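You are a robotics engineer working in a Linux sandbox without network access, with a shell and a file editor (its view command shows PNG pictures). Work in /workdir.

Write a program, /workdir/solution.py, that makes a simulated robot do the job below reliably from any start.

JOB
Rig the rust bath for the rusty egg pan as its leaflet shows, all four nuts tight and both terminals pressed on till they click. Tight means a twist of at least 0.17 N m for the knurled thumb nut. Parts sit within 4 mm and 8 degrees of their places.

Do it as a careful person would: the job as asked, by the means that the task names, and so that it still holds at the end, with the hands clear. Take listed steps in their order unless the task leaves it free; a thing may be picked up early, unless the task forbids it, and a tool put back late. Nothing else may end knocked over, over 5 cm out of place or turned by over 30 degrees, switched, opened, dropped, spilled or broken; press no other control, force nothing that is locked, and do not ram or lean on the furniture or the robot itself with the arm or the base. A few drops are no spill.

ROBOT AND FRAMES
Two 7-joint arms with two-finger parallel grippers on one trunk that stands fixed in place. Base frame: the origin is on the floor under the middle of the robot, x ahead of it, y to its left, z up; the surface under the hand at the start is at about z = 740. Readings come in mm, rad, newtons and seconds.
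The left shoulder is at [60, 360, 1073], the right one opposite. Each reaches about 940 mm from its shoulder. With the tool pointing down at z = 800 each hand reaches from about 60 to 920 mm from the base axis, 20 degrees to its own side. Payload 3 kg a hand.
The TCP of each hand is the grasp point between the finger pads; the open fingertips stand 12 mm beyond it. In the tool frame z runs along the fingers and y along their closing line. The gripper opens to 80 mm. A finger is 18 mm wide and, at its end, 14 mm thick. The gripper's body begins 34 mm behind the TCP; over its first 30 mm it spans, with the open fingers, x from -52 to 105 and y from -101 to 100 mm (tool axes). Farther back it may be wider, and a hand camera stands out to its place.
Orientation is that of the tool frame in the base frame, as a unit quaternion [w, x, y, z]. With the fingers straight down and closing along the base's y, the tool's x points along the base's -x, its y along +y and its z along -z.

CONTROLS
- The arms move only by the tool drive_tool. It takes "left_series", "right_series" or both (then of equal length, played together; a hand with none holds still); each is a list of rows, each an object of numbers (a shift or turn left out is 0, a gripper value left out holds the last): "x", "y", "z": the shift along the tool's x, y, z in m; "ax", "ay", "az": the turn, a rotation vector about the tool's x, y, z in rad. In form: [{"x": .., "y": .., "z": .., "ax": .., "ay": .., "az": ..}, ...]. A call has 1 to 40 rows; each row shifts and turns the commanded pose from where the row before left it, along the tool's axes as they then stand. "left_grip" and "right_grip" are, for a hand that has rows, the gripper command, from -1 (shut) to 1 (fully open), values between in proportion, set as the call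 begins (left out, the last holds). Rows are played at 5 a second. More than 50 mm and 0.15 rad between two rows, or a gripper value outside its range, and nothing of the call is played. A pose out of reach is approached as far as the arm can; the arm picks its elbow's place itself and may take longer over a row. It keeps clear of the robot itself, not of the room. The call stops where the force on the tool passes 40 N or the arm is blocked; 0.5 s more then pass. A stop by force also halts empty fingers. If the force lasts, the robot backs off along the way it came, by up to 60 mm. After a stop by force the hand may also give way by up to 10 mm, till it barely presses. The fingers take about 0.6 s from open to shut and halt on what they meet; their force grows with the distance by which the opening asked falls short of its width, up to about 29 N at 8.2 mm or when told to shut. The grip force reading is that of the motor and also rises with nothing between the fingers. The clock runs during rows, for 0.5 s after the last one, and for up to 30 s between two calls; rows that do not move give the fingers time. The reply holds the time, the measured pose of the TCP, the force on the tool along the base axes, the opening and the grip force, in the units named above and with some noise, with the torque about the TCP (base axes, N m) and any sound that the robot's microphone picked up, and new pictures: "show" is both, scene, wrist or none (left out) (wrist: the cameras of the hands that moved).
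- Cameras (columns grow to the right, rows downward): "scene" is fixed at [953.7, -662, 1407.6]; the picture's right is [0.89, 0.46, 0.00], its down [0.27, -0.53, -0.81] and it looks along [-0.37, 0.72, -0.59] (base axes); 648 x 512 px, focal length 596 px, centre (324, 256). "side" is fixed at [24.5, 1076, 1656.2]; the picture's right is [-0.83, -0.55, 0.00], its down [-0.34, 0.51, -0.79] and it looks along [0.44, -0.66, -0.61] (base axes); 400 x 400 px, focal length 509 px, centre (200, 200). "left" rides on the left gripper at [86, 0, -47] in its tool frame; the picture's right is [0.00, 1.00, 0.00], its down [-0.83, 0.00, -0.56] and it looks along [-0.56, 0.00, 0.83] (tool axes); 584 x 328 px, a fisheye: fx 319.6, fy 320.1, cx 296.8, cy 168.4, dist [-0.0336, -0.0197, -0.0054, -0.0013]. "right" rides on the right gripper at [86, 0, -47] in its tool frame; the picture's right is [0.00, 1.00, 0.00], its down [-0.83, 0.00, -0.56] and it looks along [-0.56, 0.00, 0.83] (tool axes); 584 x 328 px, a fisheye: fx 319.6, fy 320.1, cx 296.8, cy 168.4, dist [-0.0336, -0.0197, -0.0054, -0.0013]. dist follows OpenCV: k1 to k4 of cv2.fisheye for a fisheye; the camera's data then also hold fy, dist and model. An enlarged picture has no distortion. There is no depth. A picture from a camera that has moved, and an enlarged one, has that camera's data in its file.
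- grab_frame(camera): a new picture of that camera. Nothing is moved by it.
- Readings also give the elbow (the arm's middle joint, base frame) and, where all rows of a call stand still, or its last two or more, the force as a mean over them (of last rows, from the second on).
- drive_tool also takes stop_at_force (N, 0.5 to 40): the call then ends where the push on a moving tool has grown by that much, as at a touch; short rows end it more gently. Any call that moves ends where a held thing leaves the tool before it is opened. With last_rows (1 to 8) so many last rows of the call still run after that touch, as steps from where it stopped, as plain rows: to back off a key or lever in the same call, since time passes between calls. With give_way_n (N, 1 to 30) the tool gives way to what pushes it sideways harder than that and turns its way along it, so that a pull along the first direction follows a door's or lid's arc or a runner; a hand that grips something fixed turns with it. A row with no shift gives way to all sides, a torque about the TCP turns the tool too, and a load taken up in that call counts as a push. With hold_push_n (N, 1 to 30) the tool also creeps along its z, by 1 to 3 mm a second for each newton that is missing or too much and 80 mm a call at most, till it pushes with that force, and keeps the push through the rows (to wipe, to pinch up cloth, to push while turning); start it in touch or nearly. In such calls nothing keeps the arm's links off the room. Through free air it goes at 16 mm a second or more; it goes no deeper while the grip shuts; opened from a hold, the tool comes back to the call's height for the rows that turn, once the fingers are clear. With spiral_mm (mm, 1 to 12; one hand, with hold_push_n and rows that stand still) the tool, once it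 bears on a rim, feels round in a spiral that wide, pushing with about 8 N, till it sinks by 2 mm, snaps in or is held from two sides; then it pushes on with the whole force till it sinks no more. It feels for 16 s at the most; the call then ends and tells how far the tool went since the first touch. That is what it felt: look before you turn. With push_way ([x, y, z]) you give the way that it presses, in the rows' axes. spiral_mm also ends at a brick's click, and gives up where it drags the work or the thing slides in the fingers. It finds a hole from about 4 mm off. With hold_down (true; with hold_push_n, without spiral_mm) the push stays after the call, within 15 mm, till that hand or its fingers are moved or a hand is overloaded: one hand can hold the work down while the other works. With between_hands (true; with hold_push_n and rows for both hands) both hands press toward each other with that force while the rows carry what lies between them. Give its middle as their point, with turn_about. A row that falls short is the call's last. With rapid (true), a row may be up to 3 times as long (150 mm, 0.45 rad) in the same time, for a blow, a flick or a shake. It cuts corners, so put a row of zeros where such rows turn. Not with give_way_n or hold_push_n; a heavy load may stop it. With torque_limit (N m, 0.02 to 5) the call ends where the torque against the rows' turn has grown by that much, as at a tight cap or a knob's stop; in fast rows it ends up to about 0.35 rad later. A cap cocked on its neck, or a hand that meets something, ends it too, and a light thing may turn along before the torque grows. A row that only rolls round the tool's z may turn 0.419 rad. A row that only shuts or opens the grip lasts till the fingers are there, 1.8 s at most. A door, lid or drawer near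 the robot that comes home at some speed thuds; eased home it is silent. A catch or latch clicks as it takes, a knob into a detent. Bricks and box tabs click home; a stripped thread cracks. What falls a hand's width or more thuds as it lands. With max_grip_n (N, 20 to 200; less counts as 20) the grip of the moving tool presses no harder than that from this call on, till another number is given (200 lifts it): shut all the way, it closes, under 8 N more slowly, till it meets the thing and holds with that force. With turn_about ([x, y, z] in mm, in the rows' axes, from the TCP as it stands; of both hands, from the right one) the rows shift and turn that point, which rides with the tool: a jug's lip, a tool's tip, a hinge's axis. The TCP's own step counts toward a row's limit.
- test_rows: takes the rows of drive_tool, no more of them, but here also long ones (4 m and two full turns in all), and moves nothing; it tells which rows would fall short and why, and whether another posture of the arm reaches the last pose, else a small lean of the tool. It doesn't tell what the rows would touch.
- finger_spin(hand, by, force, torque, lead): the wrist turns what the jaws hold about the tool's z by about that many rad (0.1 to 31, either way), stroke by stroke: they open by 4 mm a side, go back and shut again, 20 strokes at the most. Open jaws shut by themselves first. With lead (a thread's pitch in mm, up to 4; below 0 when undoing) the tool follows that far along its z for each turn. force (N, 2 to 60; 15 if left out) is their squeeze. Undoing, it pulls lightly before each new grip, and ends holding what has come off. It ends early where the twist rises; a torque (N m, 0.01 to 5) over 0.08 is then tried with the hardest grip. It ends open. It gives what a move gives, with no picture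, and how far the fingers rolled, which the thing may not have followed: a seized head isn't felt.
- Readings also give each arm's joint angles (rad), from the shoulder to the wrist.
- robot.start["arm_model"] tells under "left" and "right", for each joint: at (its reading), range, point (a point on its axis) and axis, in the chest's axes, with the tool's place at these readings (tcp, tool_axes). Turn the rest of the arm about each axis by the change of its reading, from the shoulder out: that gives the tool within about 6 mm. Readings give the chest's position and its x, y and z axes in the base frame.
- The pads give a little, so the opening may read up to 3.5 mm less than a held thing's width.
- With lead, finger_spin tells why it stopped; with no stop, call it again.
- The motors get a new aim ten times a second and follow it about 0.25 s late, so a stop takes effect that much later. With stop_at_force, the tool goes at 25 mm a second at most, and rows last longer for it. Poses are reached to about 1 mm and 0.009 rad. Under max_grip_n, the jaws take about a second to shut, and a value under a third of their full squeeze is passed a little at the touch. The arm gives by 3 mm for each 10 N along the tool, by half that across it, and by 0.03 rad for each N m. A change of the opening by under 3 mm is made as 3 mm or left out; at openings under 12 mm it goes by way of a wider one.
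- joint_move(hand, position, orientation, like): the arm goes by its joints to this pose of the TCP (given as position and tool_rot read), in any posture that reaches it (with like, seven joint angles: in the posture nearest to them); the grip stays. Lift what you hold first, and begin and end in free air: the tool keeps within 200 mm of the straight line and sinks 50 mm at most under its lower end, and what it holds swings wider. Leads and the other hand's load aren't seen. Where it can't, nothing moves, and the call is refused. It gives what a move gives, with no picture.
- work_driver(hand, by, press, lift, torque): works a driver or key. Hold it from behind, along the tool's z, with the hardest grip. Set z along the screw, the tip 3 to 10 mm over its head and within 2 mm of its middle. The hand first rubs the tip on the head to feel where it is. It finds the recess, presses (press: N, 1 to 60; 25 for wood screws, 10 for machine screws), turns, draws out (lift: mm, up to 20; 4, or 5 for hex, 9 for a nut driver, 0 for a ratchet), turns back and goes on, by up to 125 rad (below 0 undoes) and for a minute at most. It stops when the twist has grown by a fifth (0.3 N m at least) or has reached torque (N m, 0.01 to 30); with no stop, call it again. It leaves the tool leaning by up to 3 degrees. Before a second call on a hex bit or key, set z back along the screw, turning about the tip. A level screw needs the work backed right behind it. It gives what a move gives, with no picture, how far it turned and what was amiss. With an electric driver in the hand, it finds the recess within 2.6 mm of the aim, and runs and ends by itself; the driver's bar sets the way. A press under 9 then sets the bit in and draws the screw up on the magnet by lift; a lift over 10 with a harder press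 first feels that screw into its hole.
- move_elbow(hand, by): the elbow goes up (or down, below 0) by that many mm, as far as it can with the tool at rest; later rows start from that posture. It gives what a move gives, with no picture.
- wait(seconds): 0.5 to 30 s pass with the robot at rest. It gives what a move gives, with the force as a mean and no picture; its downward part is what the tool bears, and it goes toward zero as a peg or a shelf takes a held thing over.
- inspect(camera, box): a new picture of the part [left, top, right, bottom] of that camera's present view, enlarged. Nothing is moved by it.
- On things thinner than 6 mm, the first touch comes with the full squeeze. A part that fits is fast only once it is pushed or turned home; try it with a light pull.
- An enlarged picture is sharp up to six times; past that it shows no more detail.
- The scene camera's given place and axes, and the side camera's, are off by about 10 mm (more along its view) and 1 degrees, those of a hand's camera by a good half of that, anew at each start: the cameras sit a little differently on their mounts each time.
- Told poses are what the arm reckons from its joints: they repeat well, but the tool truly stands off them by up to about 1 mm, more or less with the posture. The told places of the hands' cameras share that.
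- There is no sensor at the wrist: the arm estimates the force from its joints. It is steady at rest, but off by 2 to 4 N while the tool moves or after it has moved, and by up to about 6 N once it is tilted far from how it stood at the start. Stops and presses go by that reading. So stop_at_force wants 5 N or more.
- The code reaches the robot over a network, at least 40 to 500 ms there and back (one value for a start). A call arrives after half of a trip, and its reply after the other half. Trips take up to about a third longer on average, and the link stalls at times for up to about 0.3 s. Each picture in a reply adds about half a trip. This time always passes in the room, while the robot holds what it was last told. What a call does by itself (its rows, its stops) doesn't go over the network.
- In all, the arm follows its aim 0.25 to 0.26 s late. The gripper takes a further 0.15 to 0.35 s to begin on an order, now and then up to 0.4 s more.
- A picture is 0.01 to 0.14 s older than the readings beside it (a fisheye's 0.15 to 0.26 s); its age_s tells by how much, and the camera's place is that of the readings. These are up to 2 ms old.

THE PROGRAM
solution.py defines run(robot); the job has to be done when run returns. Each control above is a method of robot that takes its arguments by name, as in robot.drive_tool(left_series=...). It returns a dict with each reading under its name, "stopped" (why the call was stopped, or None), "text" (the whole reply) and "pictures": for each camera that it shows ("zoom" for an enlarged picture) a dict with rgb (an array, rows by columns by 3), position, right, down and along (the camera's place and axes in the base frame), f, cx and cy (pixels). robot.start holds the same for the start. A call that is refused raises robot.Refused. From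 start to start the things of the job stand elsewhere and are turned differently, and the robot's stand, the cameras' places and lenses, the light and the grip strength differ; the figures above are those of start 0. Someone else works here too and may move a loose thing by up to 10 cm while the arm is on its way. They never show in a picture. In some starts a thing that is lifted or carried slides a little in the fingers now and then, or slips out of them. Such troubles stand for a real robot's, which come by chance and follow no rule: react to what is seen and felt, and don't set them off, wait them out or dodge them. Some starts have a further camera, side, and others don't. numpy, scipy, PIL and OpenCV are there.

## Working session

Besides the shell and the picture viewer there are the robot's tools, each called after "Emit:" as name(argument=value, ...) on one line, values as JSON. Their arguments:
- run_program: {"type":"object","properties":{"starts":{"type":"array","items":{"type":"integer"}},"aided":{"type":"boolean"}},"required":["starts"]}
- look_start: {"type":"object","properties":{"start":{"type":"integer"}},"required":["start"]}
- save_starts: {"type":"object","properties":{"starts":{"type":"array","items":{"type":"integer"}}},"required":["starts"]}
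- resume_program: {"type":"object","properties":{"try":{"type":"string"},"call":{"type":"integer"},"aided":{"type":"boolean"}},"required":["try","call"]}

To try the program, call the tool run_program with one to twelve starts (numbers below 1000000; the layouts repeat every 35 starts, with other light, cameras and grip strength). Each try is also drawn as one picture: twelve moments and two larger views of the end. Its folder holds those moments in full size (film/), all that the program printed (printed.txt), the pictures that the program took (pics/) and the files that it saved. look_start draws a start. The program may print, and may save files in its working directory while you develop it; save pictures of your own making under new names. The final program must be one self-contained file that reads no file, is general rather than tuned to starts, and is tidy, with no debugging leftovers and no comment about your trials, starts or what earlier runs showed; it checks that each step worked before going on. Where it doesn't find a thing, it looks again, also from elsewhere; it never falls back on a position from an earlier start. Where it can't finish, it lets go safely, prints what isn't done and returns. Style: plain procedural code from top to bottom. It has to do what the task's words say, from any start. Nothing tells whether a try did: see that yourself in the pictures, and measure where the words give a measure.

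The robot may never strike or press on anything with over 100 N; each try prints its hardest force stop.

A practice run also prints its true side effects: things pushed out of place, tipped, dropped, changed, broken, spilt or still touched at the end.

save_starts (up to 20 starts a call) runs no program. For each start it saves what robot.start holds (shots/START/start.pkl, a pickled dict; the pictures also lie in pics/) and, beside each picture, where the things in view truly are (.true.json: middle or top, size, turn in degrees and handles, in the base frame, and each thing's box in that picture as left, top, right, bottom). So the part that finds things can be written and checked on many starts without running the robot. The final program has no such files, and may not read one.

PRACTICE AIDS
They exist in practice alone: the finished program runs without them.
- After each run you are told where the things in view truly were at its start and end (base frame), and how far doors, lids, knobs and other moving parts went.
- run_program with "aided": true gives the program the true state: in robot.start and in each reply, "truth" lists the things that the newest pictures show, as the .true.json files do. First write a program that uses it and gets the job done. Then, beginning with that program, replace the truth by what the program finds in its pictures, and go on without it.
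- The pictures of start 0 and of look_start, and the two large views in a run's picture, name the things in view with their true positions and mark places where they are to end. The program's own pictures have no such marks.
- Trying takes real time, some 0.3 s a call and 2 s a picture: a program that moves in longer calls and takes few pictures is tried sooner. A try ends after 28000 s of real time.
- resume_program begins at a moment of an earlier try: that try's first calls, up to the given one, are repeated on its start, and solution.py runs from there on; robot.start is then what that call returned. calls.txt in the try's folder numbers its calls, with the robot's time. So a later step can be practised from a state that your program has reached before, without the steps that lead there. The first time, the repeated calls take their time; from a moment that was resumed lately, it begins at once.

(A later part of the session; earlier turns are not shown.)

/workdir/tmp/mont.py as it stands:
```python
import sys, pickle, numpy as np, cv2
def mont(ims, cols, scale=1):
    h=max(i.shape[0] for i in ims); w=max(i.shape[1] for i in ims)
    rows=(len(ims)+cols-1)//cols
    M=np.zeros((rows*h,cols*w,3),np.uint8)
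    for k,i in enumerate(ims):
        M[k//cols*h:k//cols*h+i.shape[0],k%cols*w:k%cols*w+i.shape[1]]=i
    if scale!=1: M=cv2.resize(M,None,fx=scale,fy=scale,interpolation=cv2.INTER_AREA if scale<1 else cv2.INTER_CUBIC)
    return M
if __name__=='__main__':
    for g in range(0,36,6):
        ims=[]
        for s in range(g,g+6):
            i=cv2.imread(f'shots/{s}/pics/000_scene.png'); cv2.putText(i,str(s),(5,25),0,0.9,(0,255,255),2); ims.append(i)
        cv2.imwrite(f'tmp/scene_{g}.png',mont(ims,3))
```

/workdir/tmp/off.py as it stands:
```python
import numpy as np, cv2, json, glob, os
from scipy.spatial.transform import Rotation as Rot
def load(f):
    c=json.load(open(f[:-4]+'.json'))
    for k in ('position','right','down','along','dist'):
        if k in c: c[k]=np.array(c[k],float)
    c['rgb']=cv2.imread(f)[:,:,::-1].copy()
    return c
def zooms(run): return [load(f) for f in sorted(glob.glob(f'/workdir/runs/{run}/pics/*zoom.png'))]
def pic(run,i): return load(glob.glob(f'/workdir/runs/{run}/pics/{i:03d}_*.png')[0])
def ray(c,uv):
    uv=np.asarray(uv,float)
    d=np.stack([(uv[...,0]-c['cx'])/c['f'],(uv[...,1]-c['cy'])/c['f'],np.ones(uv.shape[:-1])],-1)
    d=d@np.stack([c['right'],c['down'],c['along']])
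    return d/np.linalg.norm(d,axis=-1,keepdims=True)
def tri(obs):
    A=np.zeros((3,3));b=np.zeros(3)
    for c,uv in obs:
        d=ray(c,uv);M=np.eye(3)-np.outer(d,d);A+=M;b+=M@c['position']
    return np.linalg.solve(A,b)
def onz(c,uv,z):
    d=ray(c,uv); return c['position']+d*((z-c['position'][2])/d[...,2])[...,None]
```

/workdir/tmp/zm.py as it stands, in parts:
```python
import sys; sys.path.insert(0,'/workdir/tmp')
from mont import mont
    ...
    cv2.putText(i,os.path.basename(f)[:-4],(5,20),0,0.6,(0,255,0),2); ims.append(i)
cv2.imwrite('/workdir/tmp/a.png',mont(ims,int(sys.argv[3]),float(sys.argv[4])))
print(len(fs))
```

```bash
cd /workdir; mkdir -p src; cat > src/20_vision.py <<'E'
# ---------------------------------------------------------------- cameras

def make_view(picture, hand=None):
    """A picture with its camera; a hand camera is put right by that hand's calibration."""
    axes = np.column_stack([picture['right'], picture['down'], picture['along']]).astype(float)
    view = {k: picture[k] for k in ('rgb', 'f', 'cx', 'cy', 'fy', 'dist') if k in picture}
    view.update(told_p=np.array(picture['position'], float), told_R=Rot.from_matrix(axes).as_matrix(), hand=hand)
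    view['smooth'] = cv2.GaussianBlur(np.sqrt(picture['rgb'].astype(np.float32) / 255 + 0.01), (0, 0), 1.0)
    return mounted(view, MOUNT.get(hand, np.zeros(6)))


def mounted(view, mount):
    return dict(view, p=view['told_p'] + view['told_R'] @ mount[:3], R=view['told_R'] @ turn(mount[3:]))


def project(view, points):
    q = (np.asarray(points, float) - view['p']) @ view['R']
    if 'dist' in view:
        r = np.hypot(q[..., 0], q[..., 1]) + 1e-9
        t = np.arctan2(r, q[..., 2])
        k = view['dist']
        s = t * (1 + k[0] * t ** 2 + k[1] * t ** 4 + k[2] * t ** 6 + k[3] * t ** 8) / r
        s = np.where(t < 1.2, s, 1e3)
    else:
        s = 1 / np.maximum(q[..., 2], 1e-3)
    return np.stack([view['cx'] + view['f'] * s * q[..., 0] - PIXEL_ORIGIN,
                     view['cy'] + view.get('fy', view['f']) * s * q[..., 1] - PIXEL_ORIGIN], -1)


def rays(view, uv):
    uv = np.asarray(uv, float) + PIXEL_ORIGIN
    d = np.stack([(uv[..., 0] - view['cx']) / view['f'], (uv[..., 1] - view['cy']) / view['f'],
                  np.ones(uv.shape[:-1])], -1) @ view['R'].T
    return d / np.linalg.norm(d, axis=-1, keepdims=True)


def on_level(view, uv, z):
    d = rays(view, uv)
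    return view['p'] + d * ((z - view['p'][2]) / d[..., 2])[..., None]


def in_picture(view, uv, margin=0.0):
    h, w = view['rgb'].shape[:2]
    return (uv[..., 0] >= margin) & (uv[..., 0] <= w - 1 - margin) & (uv[..., 1] >= margin) & (uv[..., 1] <= h - 1 - margin)


def sample(image, uv):
    uv = np.asarray(uv, np.float32)
    flat = uv.reshape(-1, uv.shape[-2], 2)
    values = cv2.remap(image, flat[..., 0], flat[..., 1], cv2.INTER_LINEAR, borderMode=cv2.BORDER_REPLICATE)
    return values.reshape(uv.shape[:-1] + image.shape[2:])


# ---------------------------------------------------------------- fitting edge models to pictures

def line(a, b, spacing=3.0, inset=1.0):
    """Points along an edge, each with its direction: rows of x, y, z, dx, dy, dz."""
    a, b = np.array(a, float), np.array(b, float)
    length = np.linalg.norm(b - a)
    way = (b - a) / length
    s = np.linspace(inset, length - inset, max(2, int(length / spacing)))
    return np.hstack([a + s[:, None] * way, np.tile(way, (len(s), 1))])


def loop(corners, spacing=3.0, inset=1.0):
    return np.vstack([line(a, b, spacing, inset) for a, b in zip(corners, list(corners[1:]) + [corners[0]])])


def rectangle(x, y, z, half_x, half_y, spacing=3.0, inset=1.0):
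    """Anticlockwise seen from above, so that the inside is to the left of each direction."""
    return loop([(x + i * half_x, y + j * half_y, z) for i, j in ((1, -1), (1, 1), (-1, 1), (-1, -1))], spacing, inset)


def circle(x, y, z, radius, count=24):
    a = np.linspace(0, 2 * np.pi, count, endpoint=False)
    return np.column_stack([x + radius * np.cos(a), y + radius * np.sin(a), np.full(count, z), -np.sin(a), np.cos(a), 0 * a])


def placed(edges, p, R):
    return np.hstack([edges[:, :3] @ R.T + p, edges[:, 3:6] @ R.T, edges[:, 6:]])


def search_edges(view, edges, reach):
    """For each model point the sharpest change of colour within `reach` mm across its edge."""
    uv = project(view, edges[:, :3])
    along = project(view, edges[:, :3] + 0.1 * edges[:, 3:6]) - uv
    along /= np.linalg.norm(along, axis=1, keepdims=True) + 1e-9
    across = np.column_stack([along[:, 1], -along[:, 0]])
    scale = view['f'] / np.maximum((edges[:, :3] - view['p']) @ view['R'][:, 2], 10)
    pixels = np.maximum(reach * scale, 2.0)
    n = int(min(pixels.max(), 60)) + 2
    s = np.arange(-n, n + 1)
    grid = uv[:, None] + s[None, :, None] * across[:, None]
    image = view.get('cue', view['smooth'])
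    profile = sum(sample(image, grid + k * along[:, None]) for k in (-2, 0, 2)) / 3
    change = (profile[:, 2:] - profile[:, :-2]) / 2
    strength = np.linalg.norm(change, axis=2) if change.ndim == 3 else np.maximum(change, 0)
    s = s[1:-1]
    peak = np.zeros_like(strength, bool)
    peak[:, 1:-1] = (strength[:, 1:-1] >= strength[:, 2:]) & (strength[:, 1:-1] > strength[:, :-2])
    score = strength * peak * np.clip(1 - 0.6 * (s / pixels[:, None]) ** 2, 0, 1) * (np.abs(s) <= pixels[:, None] + 0.5)
    best = np.clip(score.argmax(1), 1, len(s) - 2)
    i = np.arange(len(uv))
    a, b, c = strength[i, best - 1], strength[i, best], strength[i, best + 1]
    offset = s[best] + np.clip(0.5 * (a - c) / np.minimum(a - 2 * b + c, -1e-9), -0.5, 0.5)
    seen = in_picture(view, uv, 4)
    weight = np.clip((score[i, best] - EDGE_FLOOR) / EDGE_FULL, 0, 1) * seen
    return uv + offset[:, None] * across, across, scale, weight, seen


def fit_edges(scene, start, spread, reaches):
    """Adjusts the parameters of scene(x) -> [(view, edge points)] till the edges lie on those in the pictures.

    `spread` is how far each parameter is expected to be from `start`; `reaches` are the search widths in mm,
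    round by round. Gives the parameters and the share of the model's edges that was found.
    """
    start, spread = np.array(start, float), np.array(spread, float)
    x = start.copy()
    for reach in reaches:
        pairs = scene(x)
        shown = [edges[:, 6] > 0 if edges.shape[1] > 6 else np.ones(len(edges), bool) for _, edges in pairs]
        if not any(s.any() for s in shown):
            return x, 0.0
        found = [search_edges(view, edges[s], reach) for (view, edges), s in zip(pairs, shown) if s.any()]
        spots, across, scale, weight, seen = (np.concatenate(part) for part in zip(*found))

        def misses(y):
            uv = np.vstack([project(view, edges[s, :3]) for (view, edges), s in zip(scene(y), shown) if s.any()])
            return ((uv - spots) * across).sum(1) / scale

        miss = misses(x)
        slope = np.column_stack([(misses(x + 0.01 * step) - miss) * 100 for step in np.diag(spread)])
        step = np.zeros(len(x))
        for softness in (0.6, 0.4, 0.25, 0.15, 0.15):
            noise = max(softness * reach, 0.12)
            w = weight / (1 + ((miss + slope @ step) / noise) ** 2) ** 2 / (3 * noise) ** 2
            step = -np.linalg.solve(slope.T @ (slope * w[:, None]) + np.eye(len(x)),
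                                    slope.T @ (w * miss) + (x - start) / spread)
        x = x + step * spread
    close = np.abs(miss + slope @ step) < np.maximum(0.35, 0.7 / scale)
    return x, float((np.minimum(2 * weight, 1) * close).sum() / max(seen.sum(), 0.5 * len(seen), 1))
E
cat > src/00_head.py <<'E'
import math

import cv2
import numpy as np
from scipy.spatial.transform import Rotation as Rot

PIXEL_ORIGIN = 0.5
EDGE_FLOOR, EDGE_FULL = 0.004, 0.015
MOUNT = {}

def turn(vector):
    return cv2.Rodrigues(np.asarray(vector, float))[0]
def about_z(a):
    return turn([0,0,a])
E
cat > tmp/tankfit.py <<'E'
import sys; sys.path.insert(0,'/workdir/tmp')
from off import *
exec(open('/workdir/src/00_head.py').read()); exec(open('/workdir/src/20_vision.py').read())
def draw(view,edges,img=None,sc=1,col=(0,255,0)):
    img=cv2.resize(view['rgb'][:,:,::-1].copy(),None,fx=sc,fy=sc,interpolation=cv2.INTER_CUBIC) if img is None else img
    if edges.shape[1]>6: edges=edges[edges[:,6]>0]
    for u,v in project(view,edges[:,:3]):
        if abs(u)<5000 and abs(v)<5000: cv2.circle(img,(int(round(((u+.5)*sc-.5)*8)),int(round(((v+.5)*sc-.5)*8))),6,col,-1,cv2.LINE_AA,3)
    return img
def ortho(view,c,half,z,res=0.25):
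    n=int(2*half[0]/res);m=int(2*half[1]/res)
    X,Y=np.meshgrid(c[0]+half[0]-(np.arange(n)+.5)*res,c[1]+half[1]-(np.arange(m)+.5)*res,indexing='ij')
    uv=project(view,np.stack([X,Y,X*0+z],-1)).astype(np.float32)
    return cv2.remap(view['rgb'][:,:,::-1].copy(),uv[...,0],uv[...,1],cv2.INTER_CUBIC)
def grid(img,half,res,step=5,lab=10,off=(0,0)):
    for x in np.arange(-200,200,step):
        r=int(round((half[0]-(x-off[0]))/res))
        if 0<=r<img.shape[0]:
            img[r,::4]=(0,255,255) if x%lab==0 else (255,255,255)
            if x%lab==0: cv2.putText(img,str(int(x)),(0,r-2),0,0.4,(0,255,0),1)
        r=int(round((half[1]-(x-off[1]))/res))
        if 0<=r<img.shape[1]:
            img[::4,r]=(0,255,255) if x%lab==0 else (255,255,255)
            if x%lab==0: cv2.putText(img,str(int(x)),(r+2,12),0,0.4,(0,255,0),1)
    return img
def blueness(view):
    s=view['smooth']; return ((s[...,2]-s[...,0])/(s.sum(2))).astype(np.float32)*3
def outline(a,b,H,cam):
    out=[]
    for (p,q,n) in (((a,-b),(a,b),(1,0)),((-a,b),(-a,-b),(-1,0)),((a,b),(22,b),(0,1)),((-22,b),(-a,b),(0,1)),((-a,-b),(-22,-b),(0,-1)),((22,-b),(a,-b),(0,-1))):
        N=max(4,int(np.hypot(*np.subtract(np.round(q,-1),np.round(p,-1)))/50)*10) if 0 else (40 if n[0] else 12)
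        t=np.linspace(.03,.97,N)[:,None]; P=np.array([*p,H])*(1-t)+np.array([*q,H])*t
        d=np.subtract([*q,H],[*p,H]); d=d/np.linalg.norm(d)
        out.append(np.hstack([P,np.tile(d,(N,1)),np.full((N,1),float((cam[:2]-p)@n<0))]))
    return np.vstack(out)
if __name__=='__main__':
    V=[make_view(c,'left') for c in zooms('009_start2')[8:]]+[make_view(pic('005_start2',i),'left') for i in (5,17,28,33,38)]
    for v in V: v['cue']=blueness(v)
    def scene(x):
        p=np.array([x[0],x[1],0]);R=about_z(x[2])
        return [(mounted(v,x[3:9]),placed(outline(x[9],x[10],x[11],(v['p']-p)@R),p,R)) for v in V]
    x,q=fit_edges(scene,[510,102,0,0,0,0,0,0,0,79,119,860],[10,10,.05,5,5,5,.01,.01,.01,3,3,5],[12,8,5,3,2,1,1])
    print(x.round(4),q)
    np.save('/workdir/tmp/m2left.npy',x)
    MOUNT['left']=x[3:9]
    ims=[]
    v=make_view(pic('005_start2',6),'left')
    a=grid(ortho(v,x[:2]+[-50,-90],(45,45),x[11],0.1),(45,45),0.1,off=(-50,-90))
    v=make_view(pic('005_start2',11),'left')
    b=grid(ortho(v,x[:2]+[10,-100],(45,45),x[11],0.1),(45,45),0.1,off=(10,-100))
    cv2.imwrite('/workdir/tmp/a.png',np.hstack([a,b]))
E
python3 tmp/tankfit.py
```

```text
[ 5.110292e+02  1.050555e+02 -5.900000e-03  4.920900e+00  1.860200e+00
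 -5.229900e+00  1.000000e-04 -2.500000e-03 -1.800000e-03  7.878180e+01
  1.154248e+02  8.701638e+02] 0.7995920163889726
```

View /workdir/tmp/a.png

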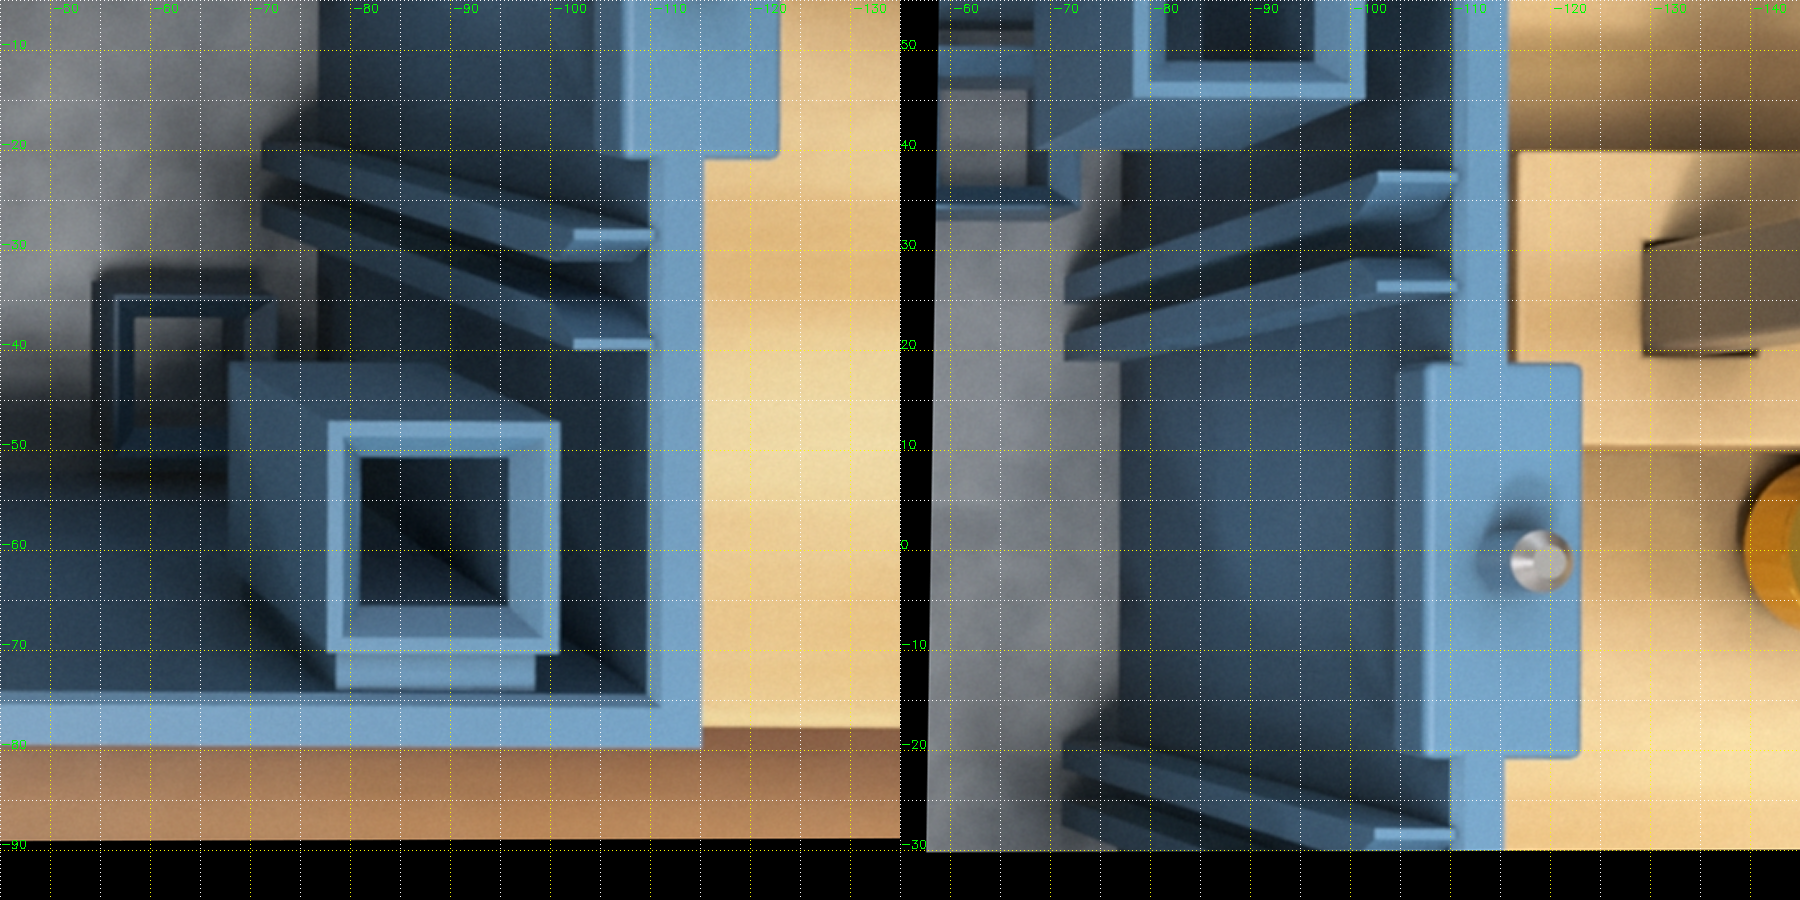

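```bash
cd /workdir; cat > tmp/tankfit2.py <<'E'
import sys; sys.path.insert(0,'/workdir/tmp')
from tankfit import *
np.set_printoptions(suppress=True,linewidth=200)
def seg(a,b,N):
    a=np.array(a,float);b=np.array(b,float);t=np.linspace(.05,.95,N)[:,None];d=(b-a)/np.linalg.norm(b-a)
    return np.hstack([a*(1-t)+b*t,np.tile(d,(N,1))])
def sq(x,y,z,hx,hy,N):
    c=[(x+i*hx,y+j*hy,z) for i,j in ((1,-1),(1,1),(-1,1),(-1,-1))]
    return np.vstack([seg(a,b,N) for a,b in zip(c,c[1:]+c[:1])])
def model(d,cam):
    a,b,H,ia,ib,sx,sy,so,sh,dz,tx,ty,tz=d
    E=[outline(a,b,H,cam)]
    vis=lambda e,v=1:np.hstack([e,np.full((len(e),1),float(v))])
    for i in (-1,1):
        E.append(vis(seg((i*ia,-75,H),(i*ia,75,H),30),i*cam[0]>ia-30))
        for j in (-1,1):
            E.append(vis(sq(i*sx,j*sy,H,so,so,5)))
            E.append(vis(sq(i*sx,j*sy,H-dz,sh,sh,4),cam[2]-H>1.2*np.hypot(cam[0]-i*sx,cam[1]-j*sy)))
        E.append(vis(seg((-tx,i*ty,tz),(tx,i*ty,tz),10),i*cam[1]<ty))
    return np.vstack(E)
if __name__=='__main__':
  D=[]
  for s in range(12):
    Z=zooms(f'009_start{s}')
    T=json.load(open(glob.glob(f'/workdir/shots/{s}/pics/000_*.true.json')[0]))
    import itertools
    b=[t for f in glob.glob(f'/workdir/shots/{s}/pics/000_*.true.json') for t in json.load(open(f))['things'] if 'bridge' in t['name']][0]['centre']
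    O=np.array([b[0]-127,b[1]-275])
    for hand,zz in (('right',Z[:4]),('left',Z[8:])):
        V=[make_view(c) for c in zz]
        for v in V: v['cue']=blueness(v)
        def scene(x):
            p=np.array([x[0],x[1],0]);R=about_z(x[2])
            return [(mounted(v,x[3:9]),placed(outline(79,116,x[9],(v['p']-p)@R),p,R)) for v in V]
        x,q0=fit_edges(scene,[*O,0,0,0,0,0,0,0,868],[10,10,.05,5,5,5,.01,.01,.01,3],[12,8,5,3,2])
        for v in V: del v['cue']
        def scene(x):
            p=np.array([x[0],x[1],0]);R=about_z(x[2])
            return [(mounted(v,x[3:9]),placed(model(x[9:],(v['p']-p)@R),p,R)) for v in V]
        x,q=fit_edges(scene,[*x[:9],79,116,x[9],75,111,58,90,11.5,7.5,2.5,20,123,x[9]],[10,10,.05,5,5,5,.01,.01,.01]+[1,1,3,1,1,.01,.01,1,1,2,.01,1,2],[2,1.5,1.2,1,1])
        print(s,hand[0],(x[:2]-O).round(1),(x[2]*1000).round(1),x[3:6].round(1),(x[6:9]*1000).round(1),x[9:].round(1),round(q0,2),round(q,2)); D.append(np.r_[x[:2]-O,x[2:]])
  print(np.mean(D,0).round(2));print(np.std(D,0).round(2))
E
python3 tmp/tankfit2.py
```

```text
0 r [0.6 0.6] 5.6 [ 0.7 -0.6 -0.8] [  1.5   7.5 -11.4] [ 79.2 116.1 873.2  74.2 111.   58.   90.   11.8   7.5   2.6  20.  123.4 873.5] 0.73 0.83
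0 l [0.3 1.1] -0.3 [-5.9  3.7 -2.7] [ 8.1  1.3 -3. ] [ 79.1 116.  872.2  74.3 111.   58.   90.   11.8   7.5   2.5  20.  123.8 871.9] 0.8 0.84
1 r [0.6 0.3] -0.0 [ 8.  -0.4  4.9] [-0.1 -6.1  3.5] [ 79.  116.1 869.6  74.  111.   58.   90.   11.8   7.5   2.5  20.  123.7 869.4] 0.8 0.83
1 l [2.  1.4] 3.7 [  0.8  -2.9 -14.1] [-7.8  7.5 -7. ] [ 78.9 116.1 870.6  74.3 111.   58.   90.   11.8   7.5   2.8  20.  123.2 870.8] 0.69 0.75
2 r [ 0.5 -0.3] 6.5 [-1.3 -3.5 -3.8] [ 1.7  2.2 -3.8] [ 79.2 116.1 870.1  74.1 111.   58.   90.   11.7   7.6   2.5  20.  123.6 870. ] 0.78 0.75
2 l [0.9 0.2] -0.0 [ 4.8  2.  -6.5] [ 0.7 -1.9 -6.7] [ 79.1 116.  870.2  74.6 111.   58.   90.   12.    7.4   2.7  20.  123.8 870.2] 0.78 0.78
3 r [ 0.2 -1. ] 2.3 [-2.6 -1.1  8. ] [-6.4  2.3 -5.4] [ 79.1 116.1 871.7  74.3 111.   58.   90.   11.8   7.5   2.6  20.  123.9 871.1] 0.79 0.89
3 l [-0.8 -1. ] 5.3 [ 1.9 -2.1 -4.9] [ -5.1  -3.7 -11.7] [ 79.1 116.  870.4  74.1 111.   58.   90.   11.8   7.5   2.6  20.  123.6 870.4] 0.92 0.9
4 r [-0.7 -0.9] 5.5 [ 3.  -1.1  2.3] [-4.8 -0.4 -2. ] [ 79.1 116.  871.9  74.3 111.   58.   90.   11.8   7.5   2.5  20.  123.9 871.5] 0.84 0.88
4 l [0.9 0.1] 2.2 [-2.1  6.6 -5.5] [ 7.  -1.9  2.6] [ 79.  116.1 871.8  74.1 111.   58.   90.   11.8   7.5   2.7  20.  123.7 871.8] 0.72 0.82
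5 r [-0.1  0.4] -4.7 [ 0.4  2.2 -0.7] [-0.8  9.2  3.4] [ 79.1 116.  870.9  74.3 111.   58.   90.   11.8   7.5   2.5  20.  123.4 871.2] 0.77 0.83
5 l [0.3 1.2] 11.4 [-5.2  3.5  6.6] [ -5.3   3.5 -10.7] [ 79.1 116.  870.8  74.2 111.   58.   90.   11.8   7.5   2.5  20.  123.8 870.5] 0.82 0.88
6 r [-0.3 -0.4] -1.0 [ 0.8  0.1 -6.2] [-0.1 -1.9 -0. ] [ 79.2 116.1 870.9  74.  111.   58.   90.   11.9   7.4   2.5  20.  123.8 870.5] 0.72 0.87
6 l [-0.3 -0.9] -0.2 [-7.2  2.2  4.6] [-0.2 -4.1 -2.8] [ 79.1 116.1 871.8  74.3 111.   58.   90.   11.8   7.5   2.5  20.  123.7 871.6] 0.86 0.93
7 r [0.1 0.6] -8.5 [ 1.6  1.2 -8.2] [-2.2 -2.8 -1.3] [ 79.1 115.9 870.5  74.  111.   58.   90.   12.    7.3   2.6  20.  123.3 871. ] 0.63 0.65
7 l [0.3 1.3] 12.8 [-3.5  4.9  2.4] [ 4.2  6.2 -6.4] [ 79.1 116.1 871.3  74.3 111.   58.   90.   11.8   7.6   2.4  20.  123.7 871.7] 0.76 0.84
8 r [ 0.6 -0.3] -5.6 [ -7.9   1.9 -11.7] [-0.3 10.3  3.4] [ 79.  116.1 871.1  74.  111.   58.   90.   11.8   7.5   2.7  20.  123.8 870.8] 0.75 0.78
8 l [2.3 1.4] 8.8 [-2.8 -0.3 -5.2] [  0.7  15.9 -10.6] [ 79.1 116.  870.7  74.5 111.   58.   90.   11.7   7.6   2.6  20.  123.8 870.2] 0.8 0.83
9 r [-0.3 -0. ] -2.8 [ 5.6  9.5 -2.2] [1.3 5.8 2.3] [ 79.1 116.1 871.9  74.3 111.   58.   90.   11.8   7.5   2.6  20.  123.8 871.4] 0.86 0.92
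9 l [-0.3 -1. ] -14.2 [ 0.5  0.1 -3.7] [-1.5 -0.2  3.4] [ 79.1 116.1 871.   74.4 111.   58.   90.   11.8   7.5   2.6  20.  123.8 870.8] 0.84 0.8
10 r [-0.6  0.2] -0.4 [-3.7 -0.3 -2.9] [-2.6 -3.7  5.1] [ 79.1 116.1 866.8  74.1 111.   58.   90.   11.9   7.4   2.6  20.  123.9 866.5] 0.66 0.73
10 l [-0.2  0.3] -2.0 [  5.9   0.6 -11.8] [-10.5   2.6  -2.7] [ 79.1 116.  870.2  74.2 111.   58.   90.   11.8   7.5   2.5  20.  123.8 869.9] 0.83 0.84
11 r [-0.2  1.1] -6.4 [ 1.   5.3 -1.2] [3.  3.3 1. ] [ 79.  116.1 871.2  74.5 111.   58.   90.   11.9   7.4   2.6  20.  123.9 870.6] 0.65 0.77
11 l [-0.9  0.5] 7.9 [0.2 3.6 4.2] [-4.  16.6 -1.2] [ 79.  115.9 872.   74.5 111.   58.   90.   11.8   7.5   2.6  20.  123.6 871.9] 0.79 0.81
[  0.21   0.19   0.    -0.29   1.46  -2.46  -0.     0.    -0.    79.08 116.06 870.95  74.24 111.    58.    90.    11.83   7.48   2.57  20.   123.69 870.8 ]
[0.78 0.8  0.01 4.04 3.03 5.74 0.   0.01 0.01 0.07 0.06 1.17 0.17 0.   0.   0.   0.07 0.06 0.08 0.   0.19 1.22]
```

```bash
cd /workdir
python3 - <<'E'
import sys; sys.path.insert(0,'/workdir/tmp')
from tankfit import *
from mont import mont
ims=[]
for s in (1,3,7,11):
    c=zooms(f'009_start{s}')[0]
    ims.append(cv2.resize(c['rgb'][::-1,::-1,::-1][0:220],None,fx=1.6,fy=1.6))
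for s in (1,3):
    i=cv2.imread(f'/workdir/shots/{s}/pics/000_left.png')[::-1,::-1][:137]
    ims.append(cv2.resize(i,None,fx=1.6,fy=1.6))
cv2.imwrite('/workdir/tmp/a.png',mont(ims,2))
print({k:v for k,v in c.items() if k!='rgb'})
E
```

```text
{'position': array([ 530.3,   55.7, 1119.5]), 'right': array([ 0.004 ,  1.    , -0.0025]), 'down': array([ 0.997 , -0.0037,  0.0765]), 'along': array([ 0.0765, -0.0028, -0.997 ]), 'f': 447.8, 'cx': 291.3, 'cy': 297.3, 'age_s': 0.185}
```

View /workdir/tmp/a.png

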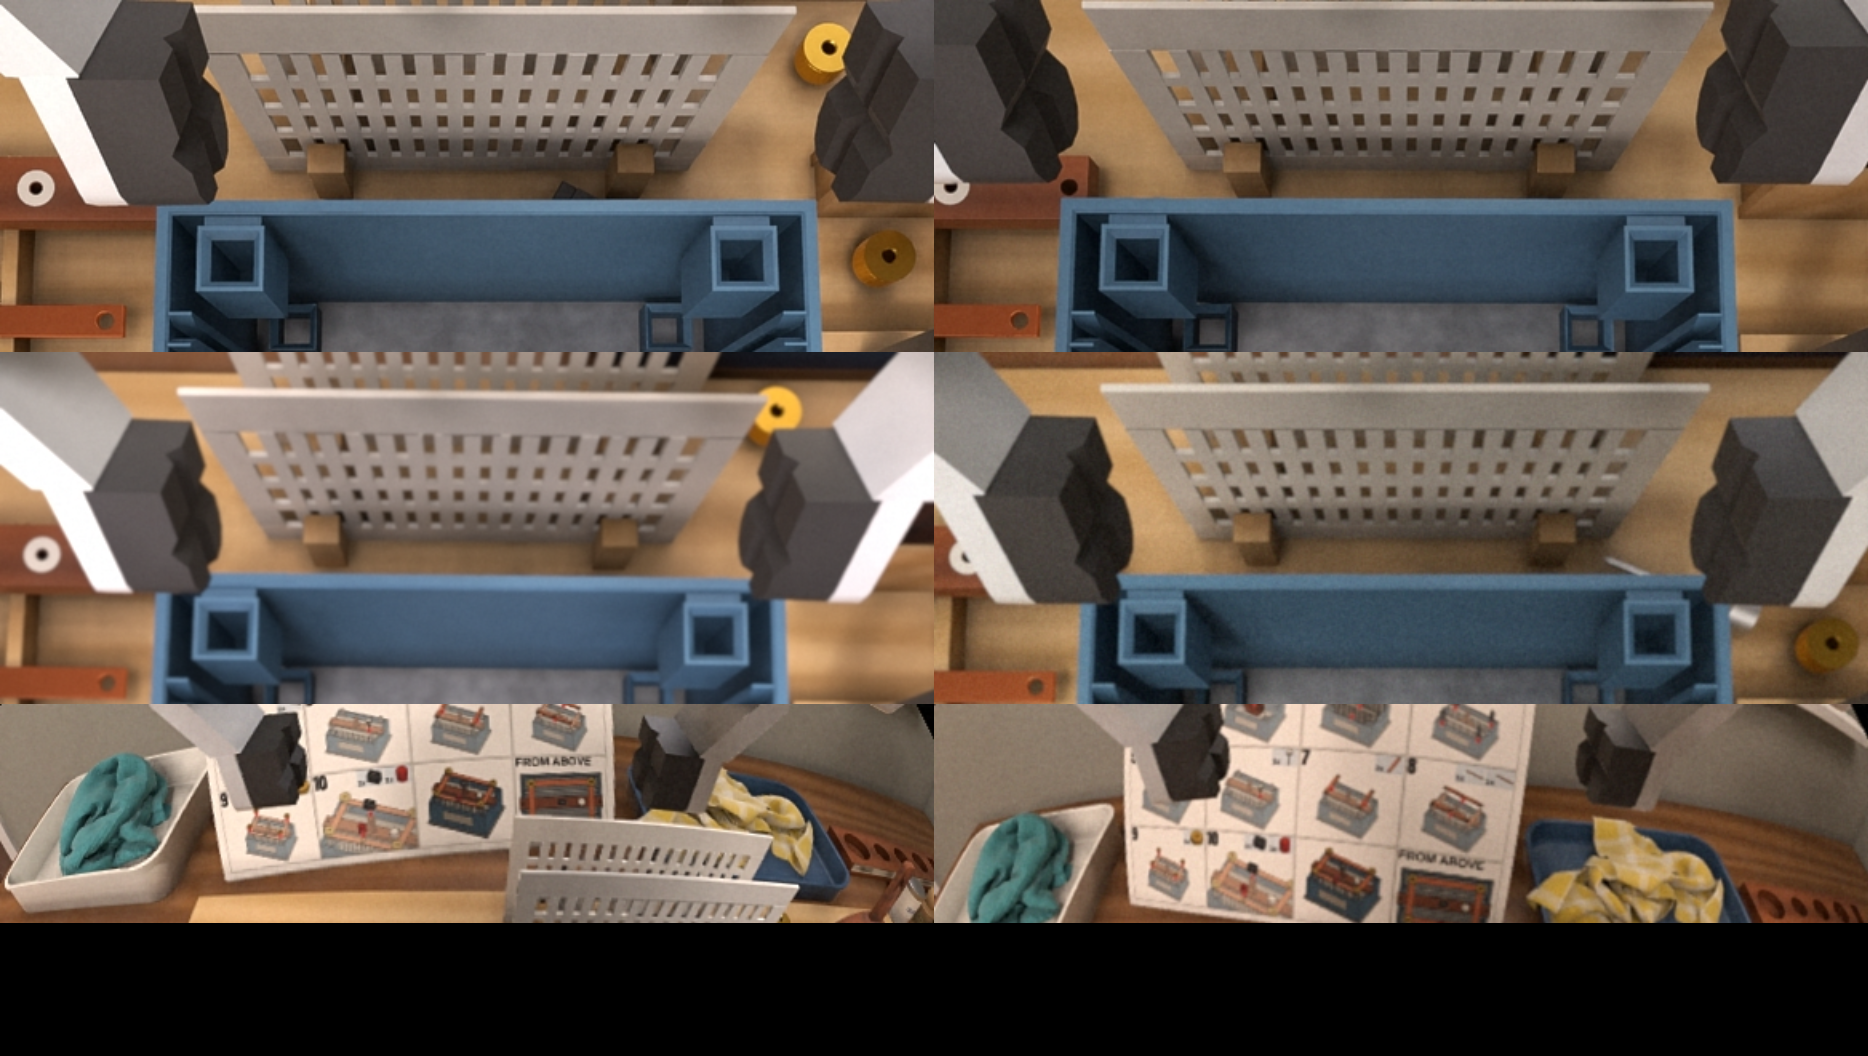

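```bash
cd /workdir; python3 - <<'E'
import pickle,numpy as np
from scipy.spatial.transform import Rotation as Rot
np.set_printoptions(suppress=True,precision=4,linewidth=200)
A=[]
for s in range(37):
    d=pickle.load(open(f'shots/{s}/start.pkl','rb'))
    for h in('left','right'):
        c=d['pictures'][h];q=d[h+'_tool_rot'];R=Rot.from_quat([*q[1:],q[0]]).as_matrix()
        A.append(np.r_[R.T@(c['position']-d[h+'_position']),R.T@c['along'],R.T@c['right'],c['f'],c['cx'],c['cy'],c['rgb'].shape[:2]])
A=np.array(A);print(A.mean(0));print(A.std(0));print(A.min(0));print(A.max(0))
E
cat > tmp/fing.py <<'E'
import sys; sys.path.insert(0,'/workdir/tmp')
from tankfit2 import *
CP=np.array([86,0,-47.3]); a=0.5630; CR=np.array([[0,-np.sqrt(1-a*a),-a],[1,0,0],[0,-a,np.sqrt(1-a*a)]])
DIM=[79.08,116.06,872,74.24,111,58,90,11.83,7.48,2.57,20,123.7,872]
def fingers(g,w=80):
    y1,z2,z3,x4,y5=g; out=[]
    for s in (1,-1):
        h=w/2
        E=[seg((8.7,h+y1,-6),(8.7,h+y1,8),10),seg((6,h+y1-1,z2),(6,h+1.5,z2),8),seg((-7,h+y1,z3),(7,h+y1,z3),8),seg((x4,h+3,-8),(x4,h+y1-1,-8),5),seg((-8.7,h+y5,7),(-8.7,h+y5,4),3)]
        E=np.vstack(E); E[:,[1,4]]*=s
        if s<0: E[:,3:]*=-1
        out.append(E)
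    return np.vstack(out)
def dark(v): return np.log(v['smooth'].mean(2)).astype(np.float32)*0.3
def tool(v):
    R=v['told_R']@CR.T; return v['told_p']-R@CP,R
def calib(zz,O):
    V=[make_view(c) for c in zz]
    for v in V: v['cue']=blueness(v)
    def scene(x):
        p=np.array([x[0],x[1],0]);R=about_z(x[2])
        return [(mounted(v,x[3:9]),placed(outline(79,116,x[9],(v['p']-p)@R),p,R)) for v in V]
    x,q0=fit_edges(scene,[*O,0,0,0,0,0,0,0,872],[10,10,.05,5,5,5,.01,.01,.01,3],[12,8,5,3,2])
    for v in V: del v['cue']
    def scene(x):
        p=np.array([x[0],x[1],x[9]-872]);R=about_z(x[2])
        return [(mounted(v,x[3:9]),placed(model(DIM,(v['p']-p)@R),p,R)) for v in V]
    x,q=fit_edges(scene,x,[10,10,.05,5,5,5,.01,.01,.01,3],[2,1.5,1.2,1,1])
    return V,x,scene
def origin(s):
    b=[t for f in glob.glob(f'/workdir/shots/{s}/pics/000_*.true.json') for t in json.load(open(f))['things'] if 'bridge' in t['name']][0]['centre']
    return np.array([b[0]-127,b[1]-275])
if __name__=='__main__':
    from mont import mont
    ims=[]
    for s in (3,11):
        V,x,_=calib(zooms(f'009_start{s}')[:4],origin(s))
        v=mounted(V[0],x[3:9])
        ims.append(draw(v,placed(fingers([8.5,9,-8.5,-8.7,0]),*tool(v)),sc=3)[::-1,::-1][:520])
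    cv2.imwrite('/workdir/tmp/a.png',mont(ims,1))
E
python3 tmp/fing.py
```

```text
[ 85.6669  -0.0344 -47.0584  -0.5622   0.0001   0.827    0.0001   1.      -0.0001 319.6    296.8    168.4    328.     584.    ]
[0.6611 0.5936 0.4555 0.0007 0.0009 0.0005 0.001  0.     0.0009 0.     0.     0.     0.     0.    ]
[ 84.212   -1.3    -47.6     -0.564   -0.0022   0.8257  -0.0023   1.      -0.0023 319.6    296.8    168.4    328.     584.    ]
[ 87.7002   1.2    -44.7672  -0.5608   0.0022   0.828    0.0022   1.       0.0018 319.6    296.8    168.4    328.     584.    ]
```

View /workdir/tmp/a.png

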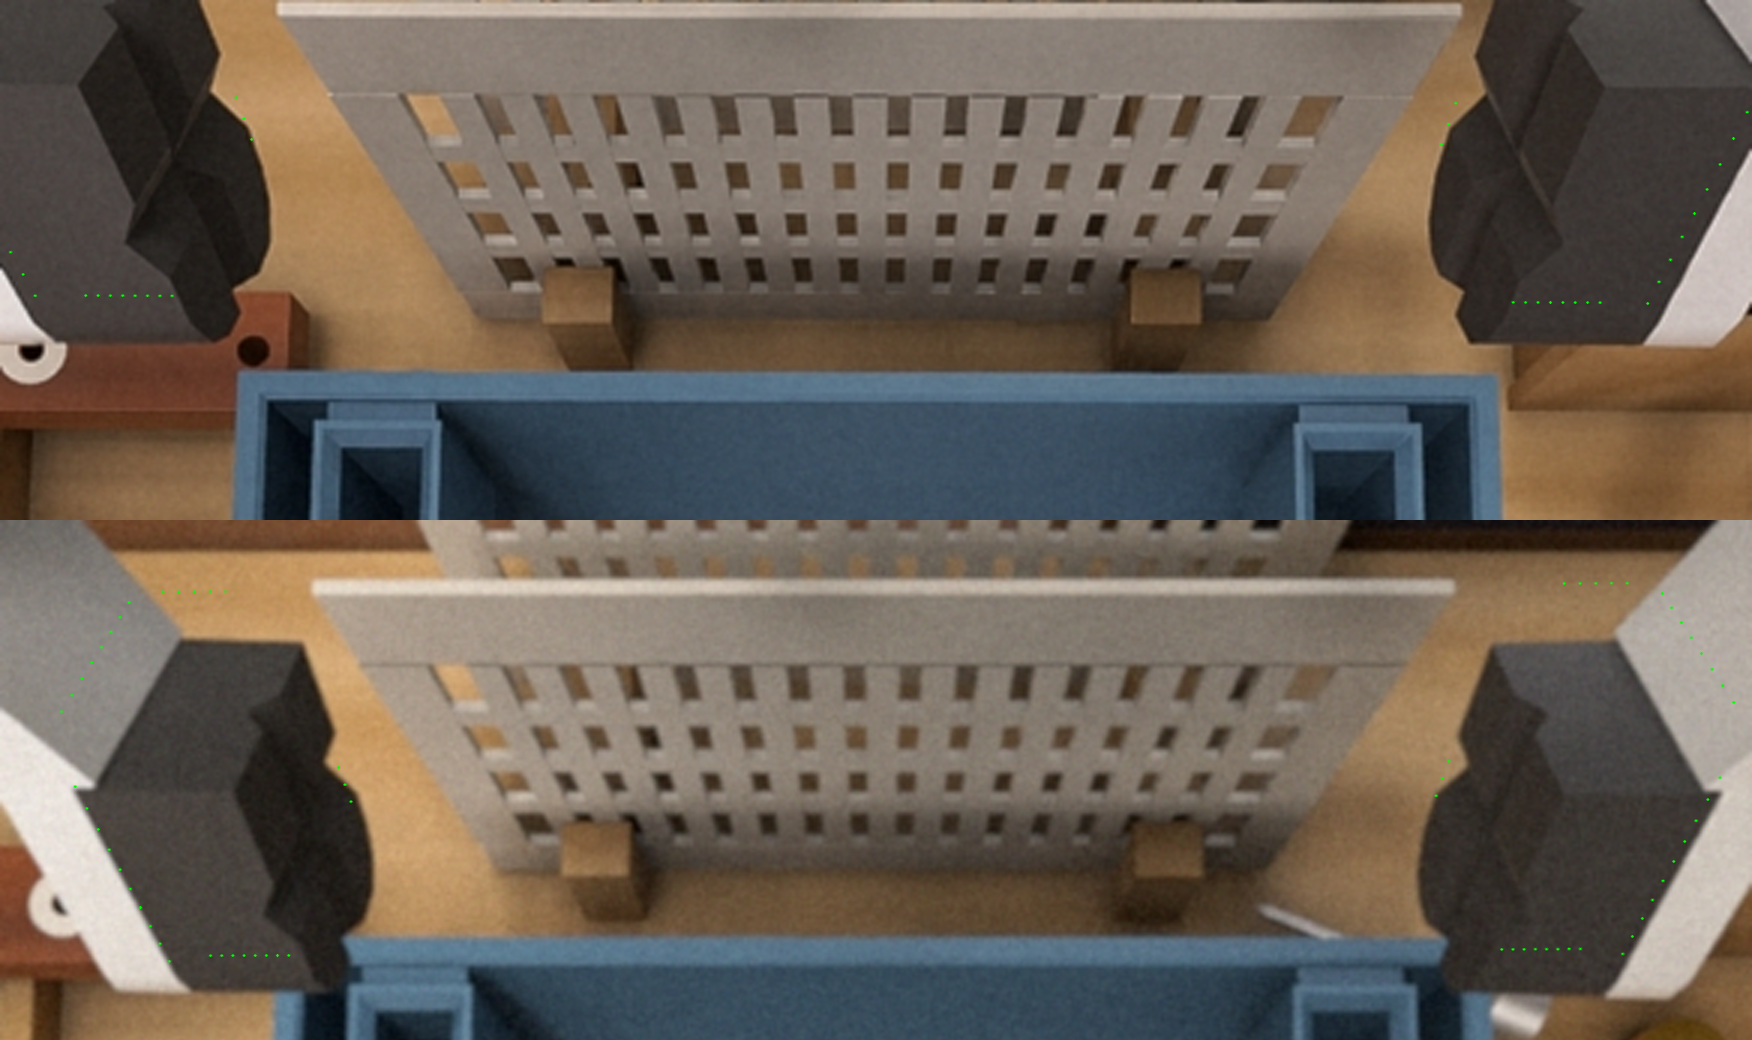

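```bash
cd /workdir; cat > tmp/fing2.py <<'E'
import sys; sys.path.insert(0,'/workdir/tmp')
from fing import *
CP[:]=[85.7,0,-47.1]; a=0.5622; CR[:]=np.array([[0,-np.sqrt(1-a*a),-a],[1,0,0],[0,-a,np.sqrt(1-a*a)]])
def fingers(g,w=80):
    y1,z2,y3,z4=g; out=[]
    for s in (1,-1):
        h=w/2
        E=[seg((8.7,h+y1,-3),(8.7,h+y1,10),10),seg((7,h+y1-1,z2),(7,h+1.5,z2),8),seg((-7,h+y3,-5),(7,h+y3,-5),8),seg((-8.7,h+3,z4),(-8.7,h+y1-1,z4),5)]
        E=np.vstack(E); E[:,[1,4]]*=s
        if s<0: E[:,3:]*=-1
        out.append(E)
    return np.vstack(out)
if __name__=='__main__':
  G=[];import pickle;C={}
  for s in range(12):
    Z=zooms(f'009_start{s}')
    for hand,zz in (('right',Z[:4]),('left',Z[8:])):
        V,x,sc=calib(zz,origin(s))
        for sign in (1,-1):
            F=[dict(v,cue=sign*dark(v)) for v in V]
            def scene(g): return [(mounted(v,x[3:9]),placed(fingers(g),*tool(v))) for v in F]
            g,q=fit_edges(scene,[8.7,12,8.7,-5],[1,1,1,1],[2.5,2,1,1])
            if q>0.3: print(s,hand,sign,g.round(2),round(q,2)); G.append(g)
  print(np.mean(G,0),np.median(G,0),np.std(G,0))
E
python3 tmp/fing2.py
```

```text
0 right -1 [ 9.1  12.1   9.57 -5.  ] 0.31
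0 left -1 [ 8.03 11.58  9.46 -4.95] 0.5
1 right -1 [ 9.15 12.93  8.7  -5.  ] 0.8
1 left -1 [ 9.23 11.15  8.51 -5.44] 0.65
2 right -1 [ 8.79 12.66  7.7  -5.  ] 0.51
2 left -1 [ 8.99 11.92  7.48 -4.25] 0.94
3 right -1 [ 9.53 11.37  8.81 -5.  ] 0.78
3 left -1 [ 8.94 11.95  7.93 -4.42] 0.64
4 right -1 [ 9.71 11.74  8.19 -5.  ] 0.84
4 left -1 [ 9.28 10.86  8.81 -5.6 ] 0.91
5 right -1 [ 9.14 12.35  7.83 -4.74] 0.6
5 left -1 [ 8.95 11.63  7.67 -4.78] 0.68
6 right -1 [ 9.23 11.87  7.97 -4.51] 0.91
6 left -1 [ 9.6  11.23  8.83 -5.28] 0.91
7 right -1 [ 9.16 11.69  7.69 -5.05] 0.46
7 left -1 [ 8.8  11.58  8.8  -5.2 ] 0.56
8 right -1 [ 9.4  11.56  8.23 -4.9 ] 0.94
8 left -1 [ 9.16 12.01  7.38 -4.39] 0.77
9 left -1 [ 8.89 11.51  8.42 -4.63] 0.47
10 left -1 [ 9.44 12.44  7.61 -4.63] 0.58
11 right -1 [ 8.84 11.99  7.22 -4.73] 0.59
11 left -1 [ 9.19 12.11  8.08 -4.42] 0.75
[ 9.11538669 11.82866968  8.2236137  -4.86026876] [ 9.15400838 11.80346564  8.13569074 -4.92304456] [0.34271695 0.48239428 0.63683565 0.34217972]
```

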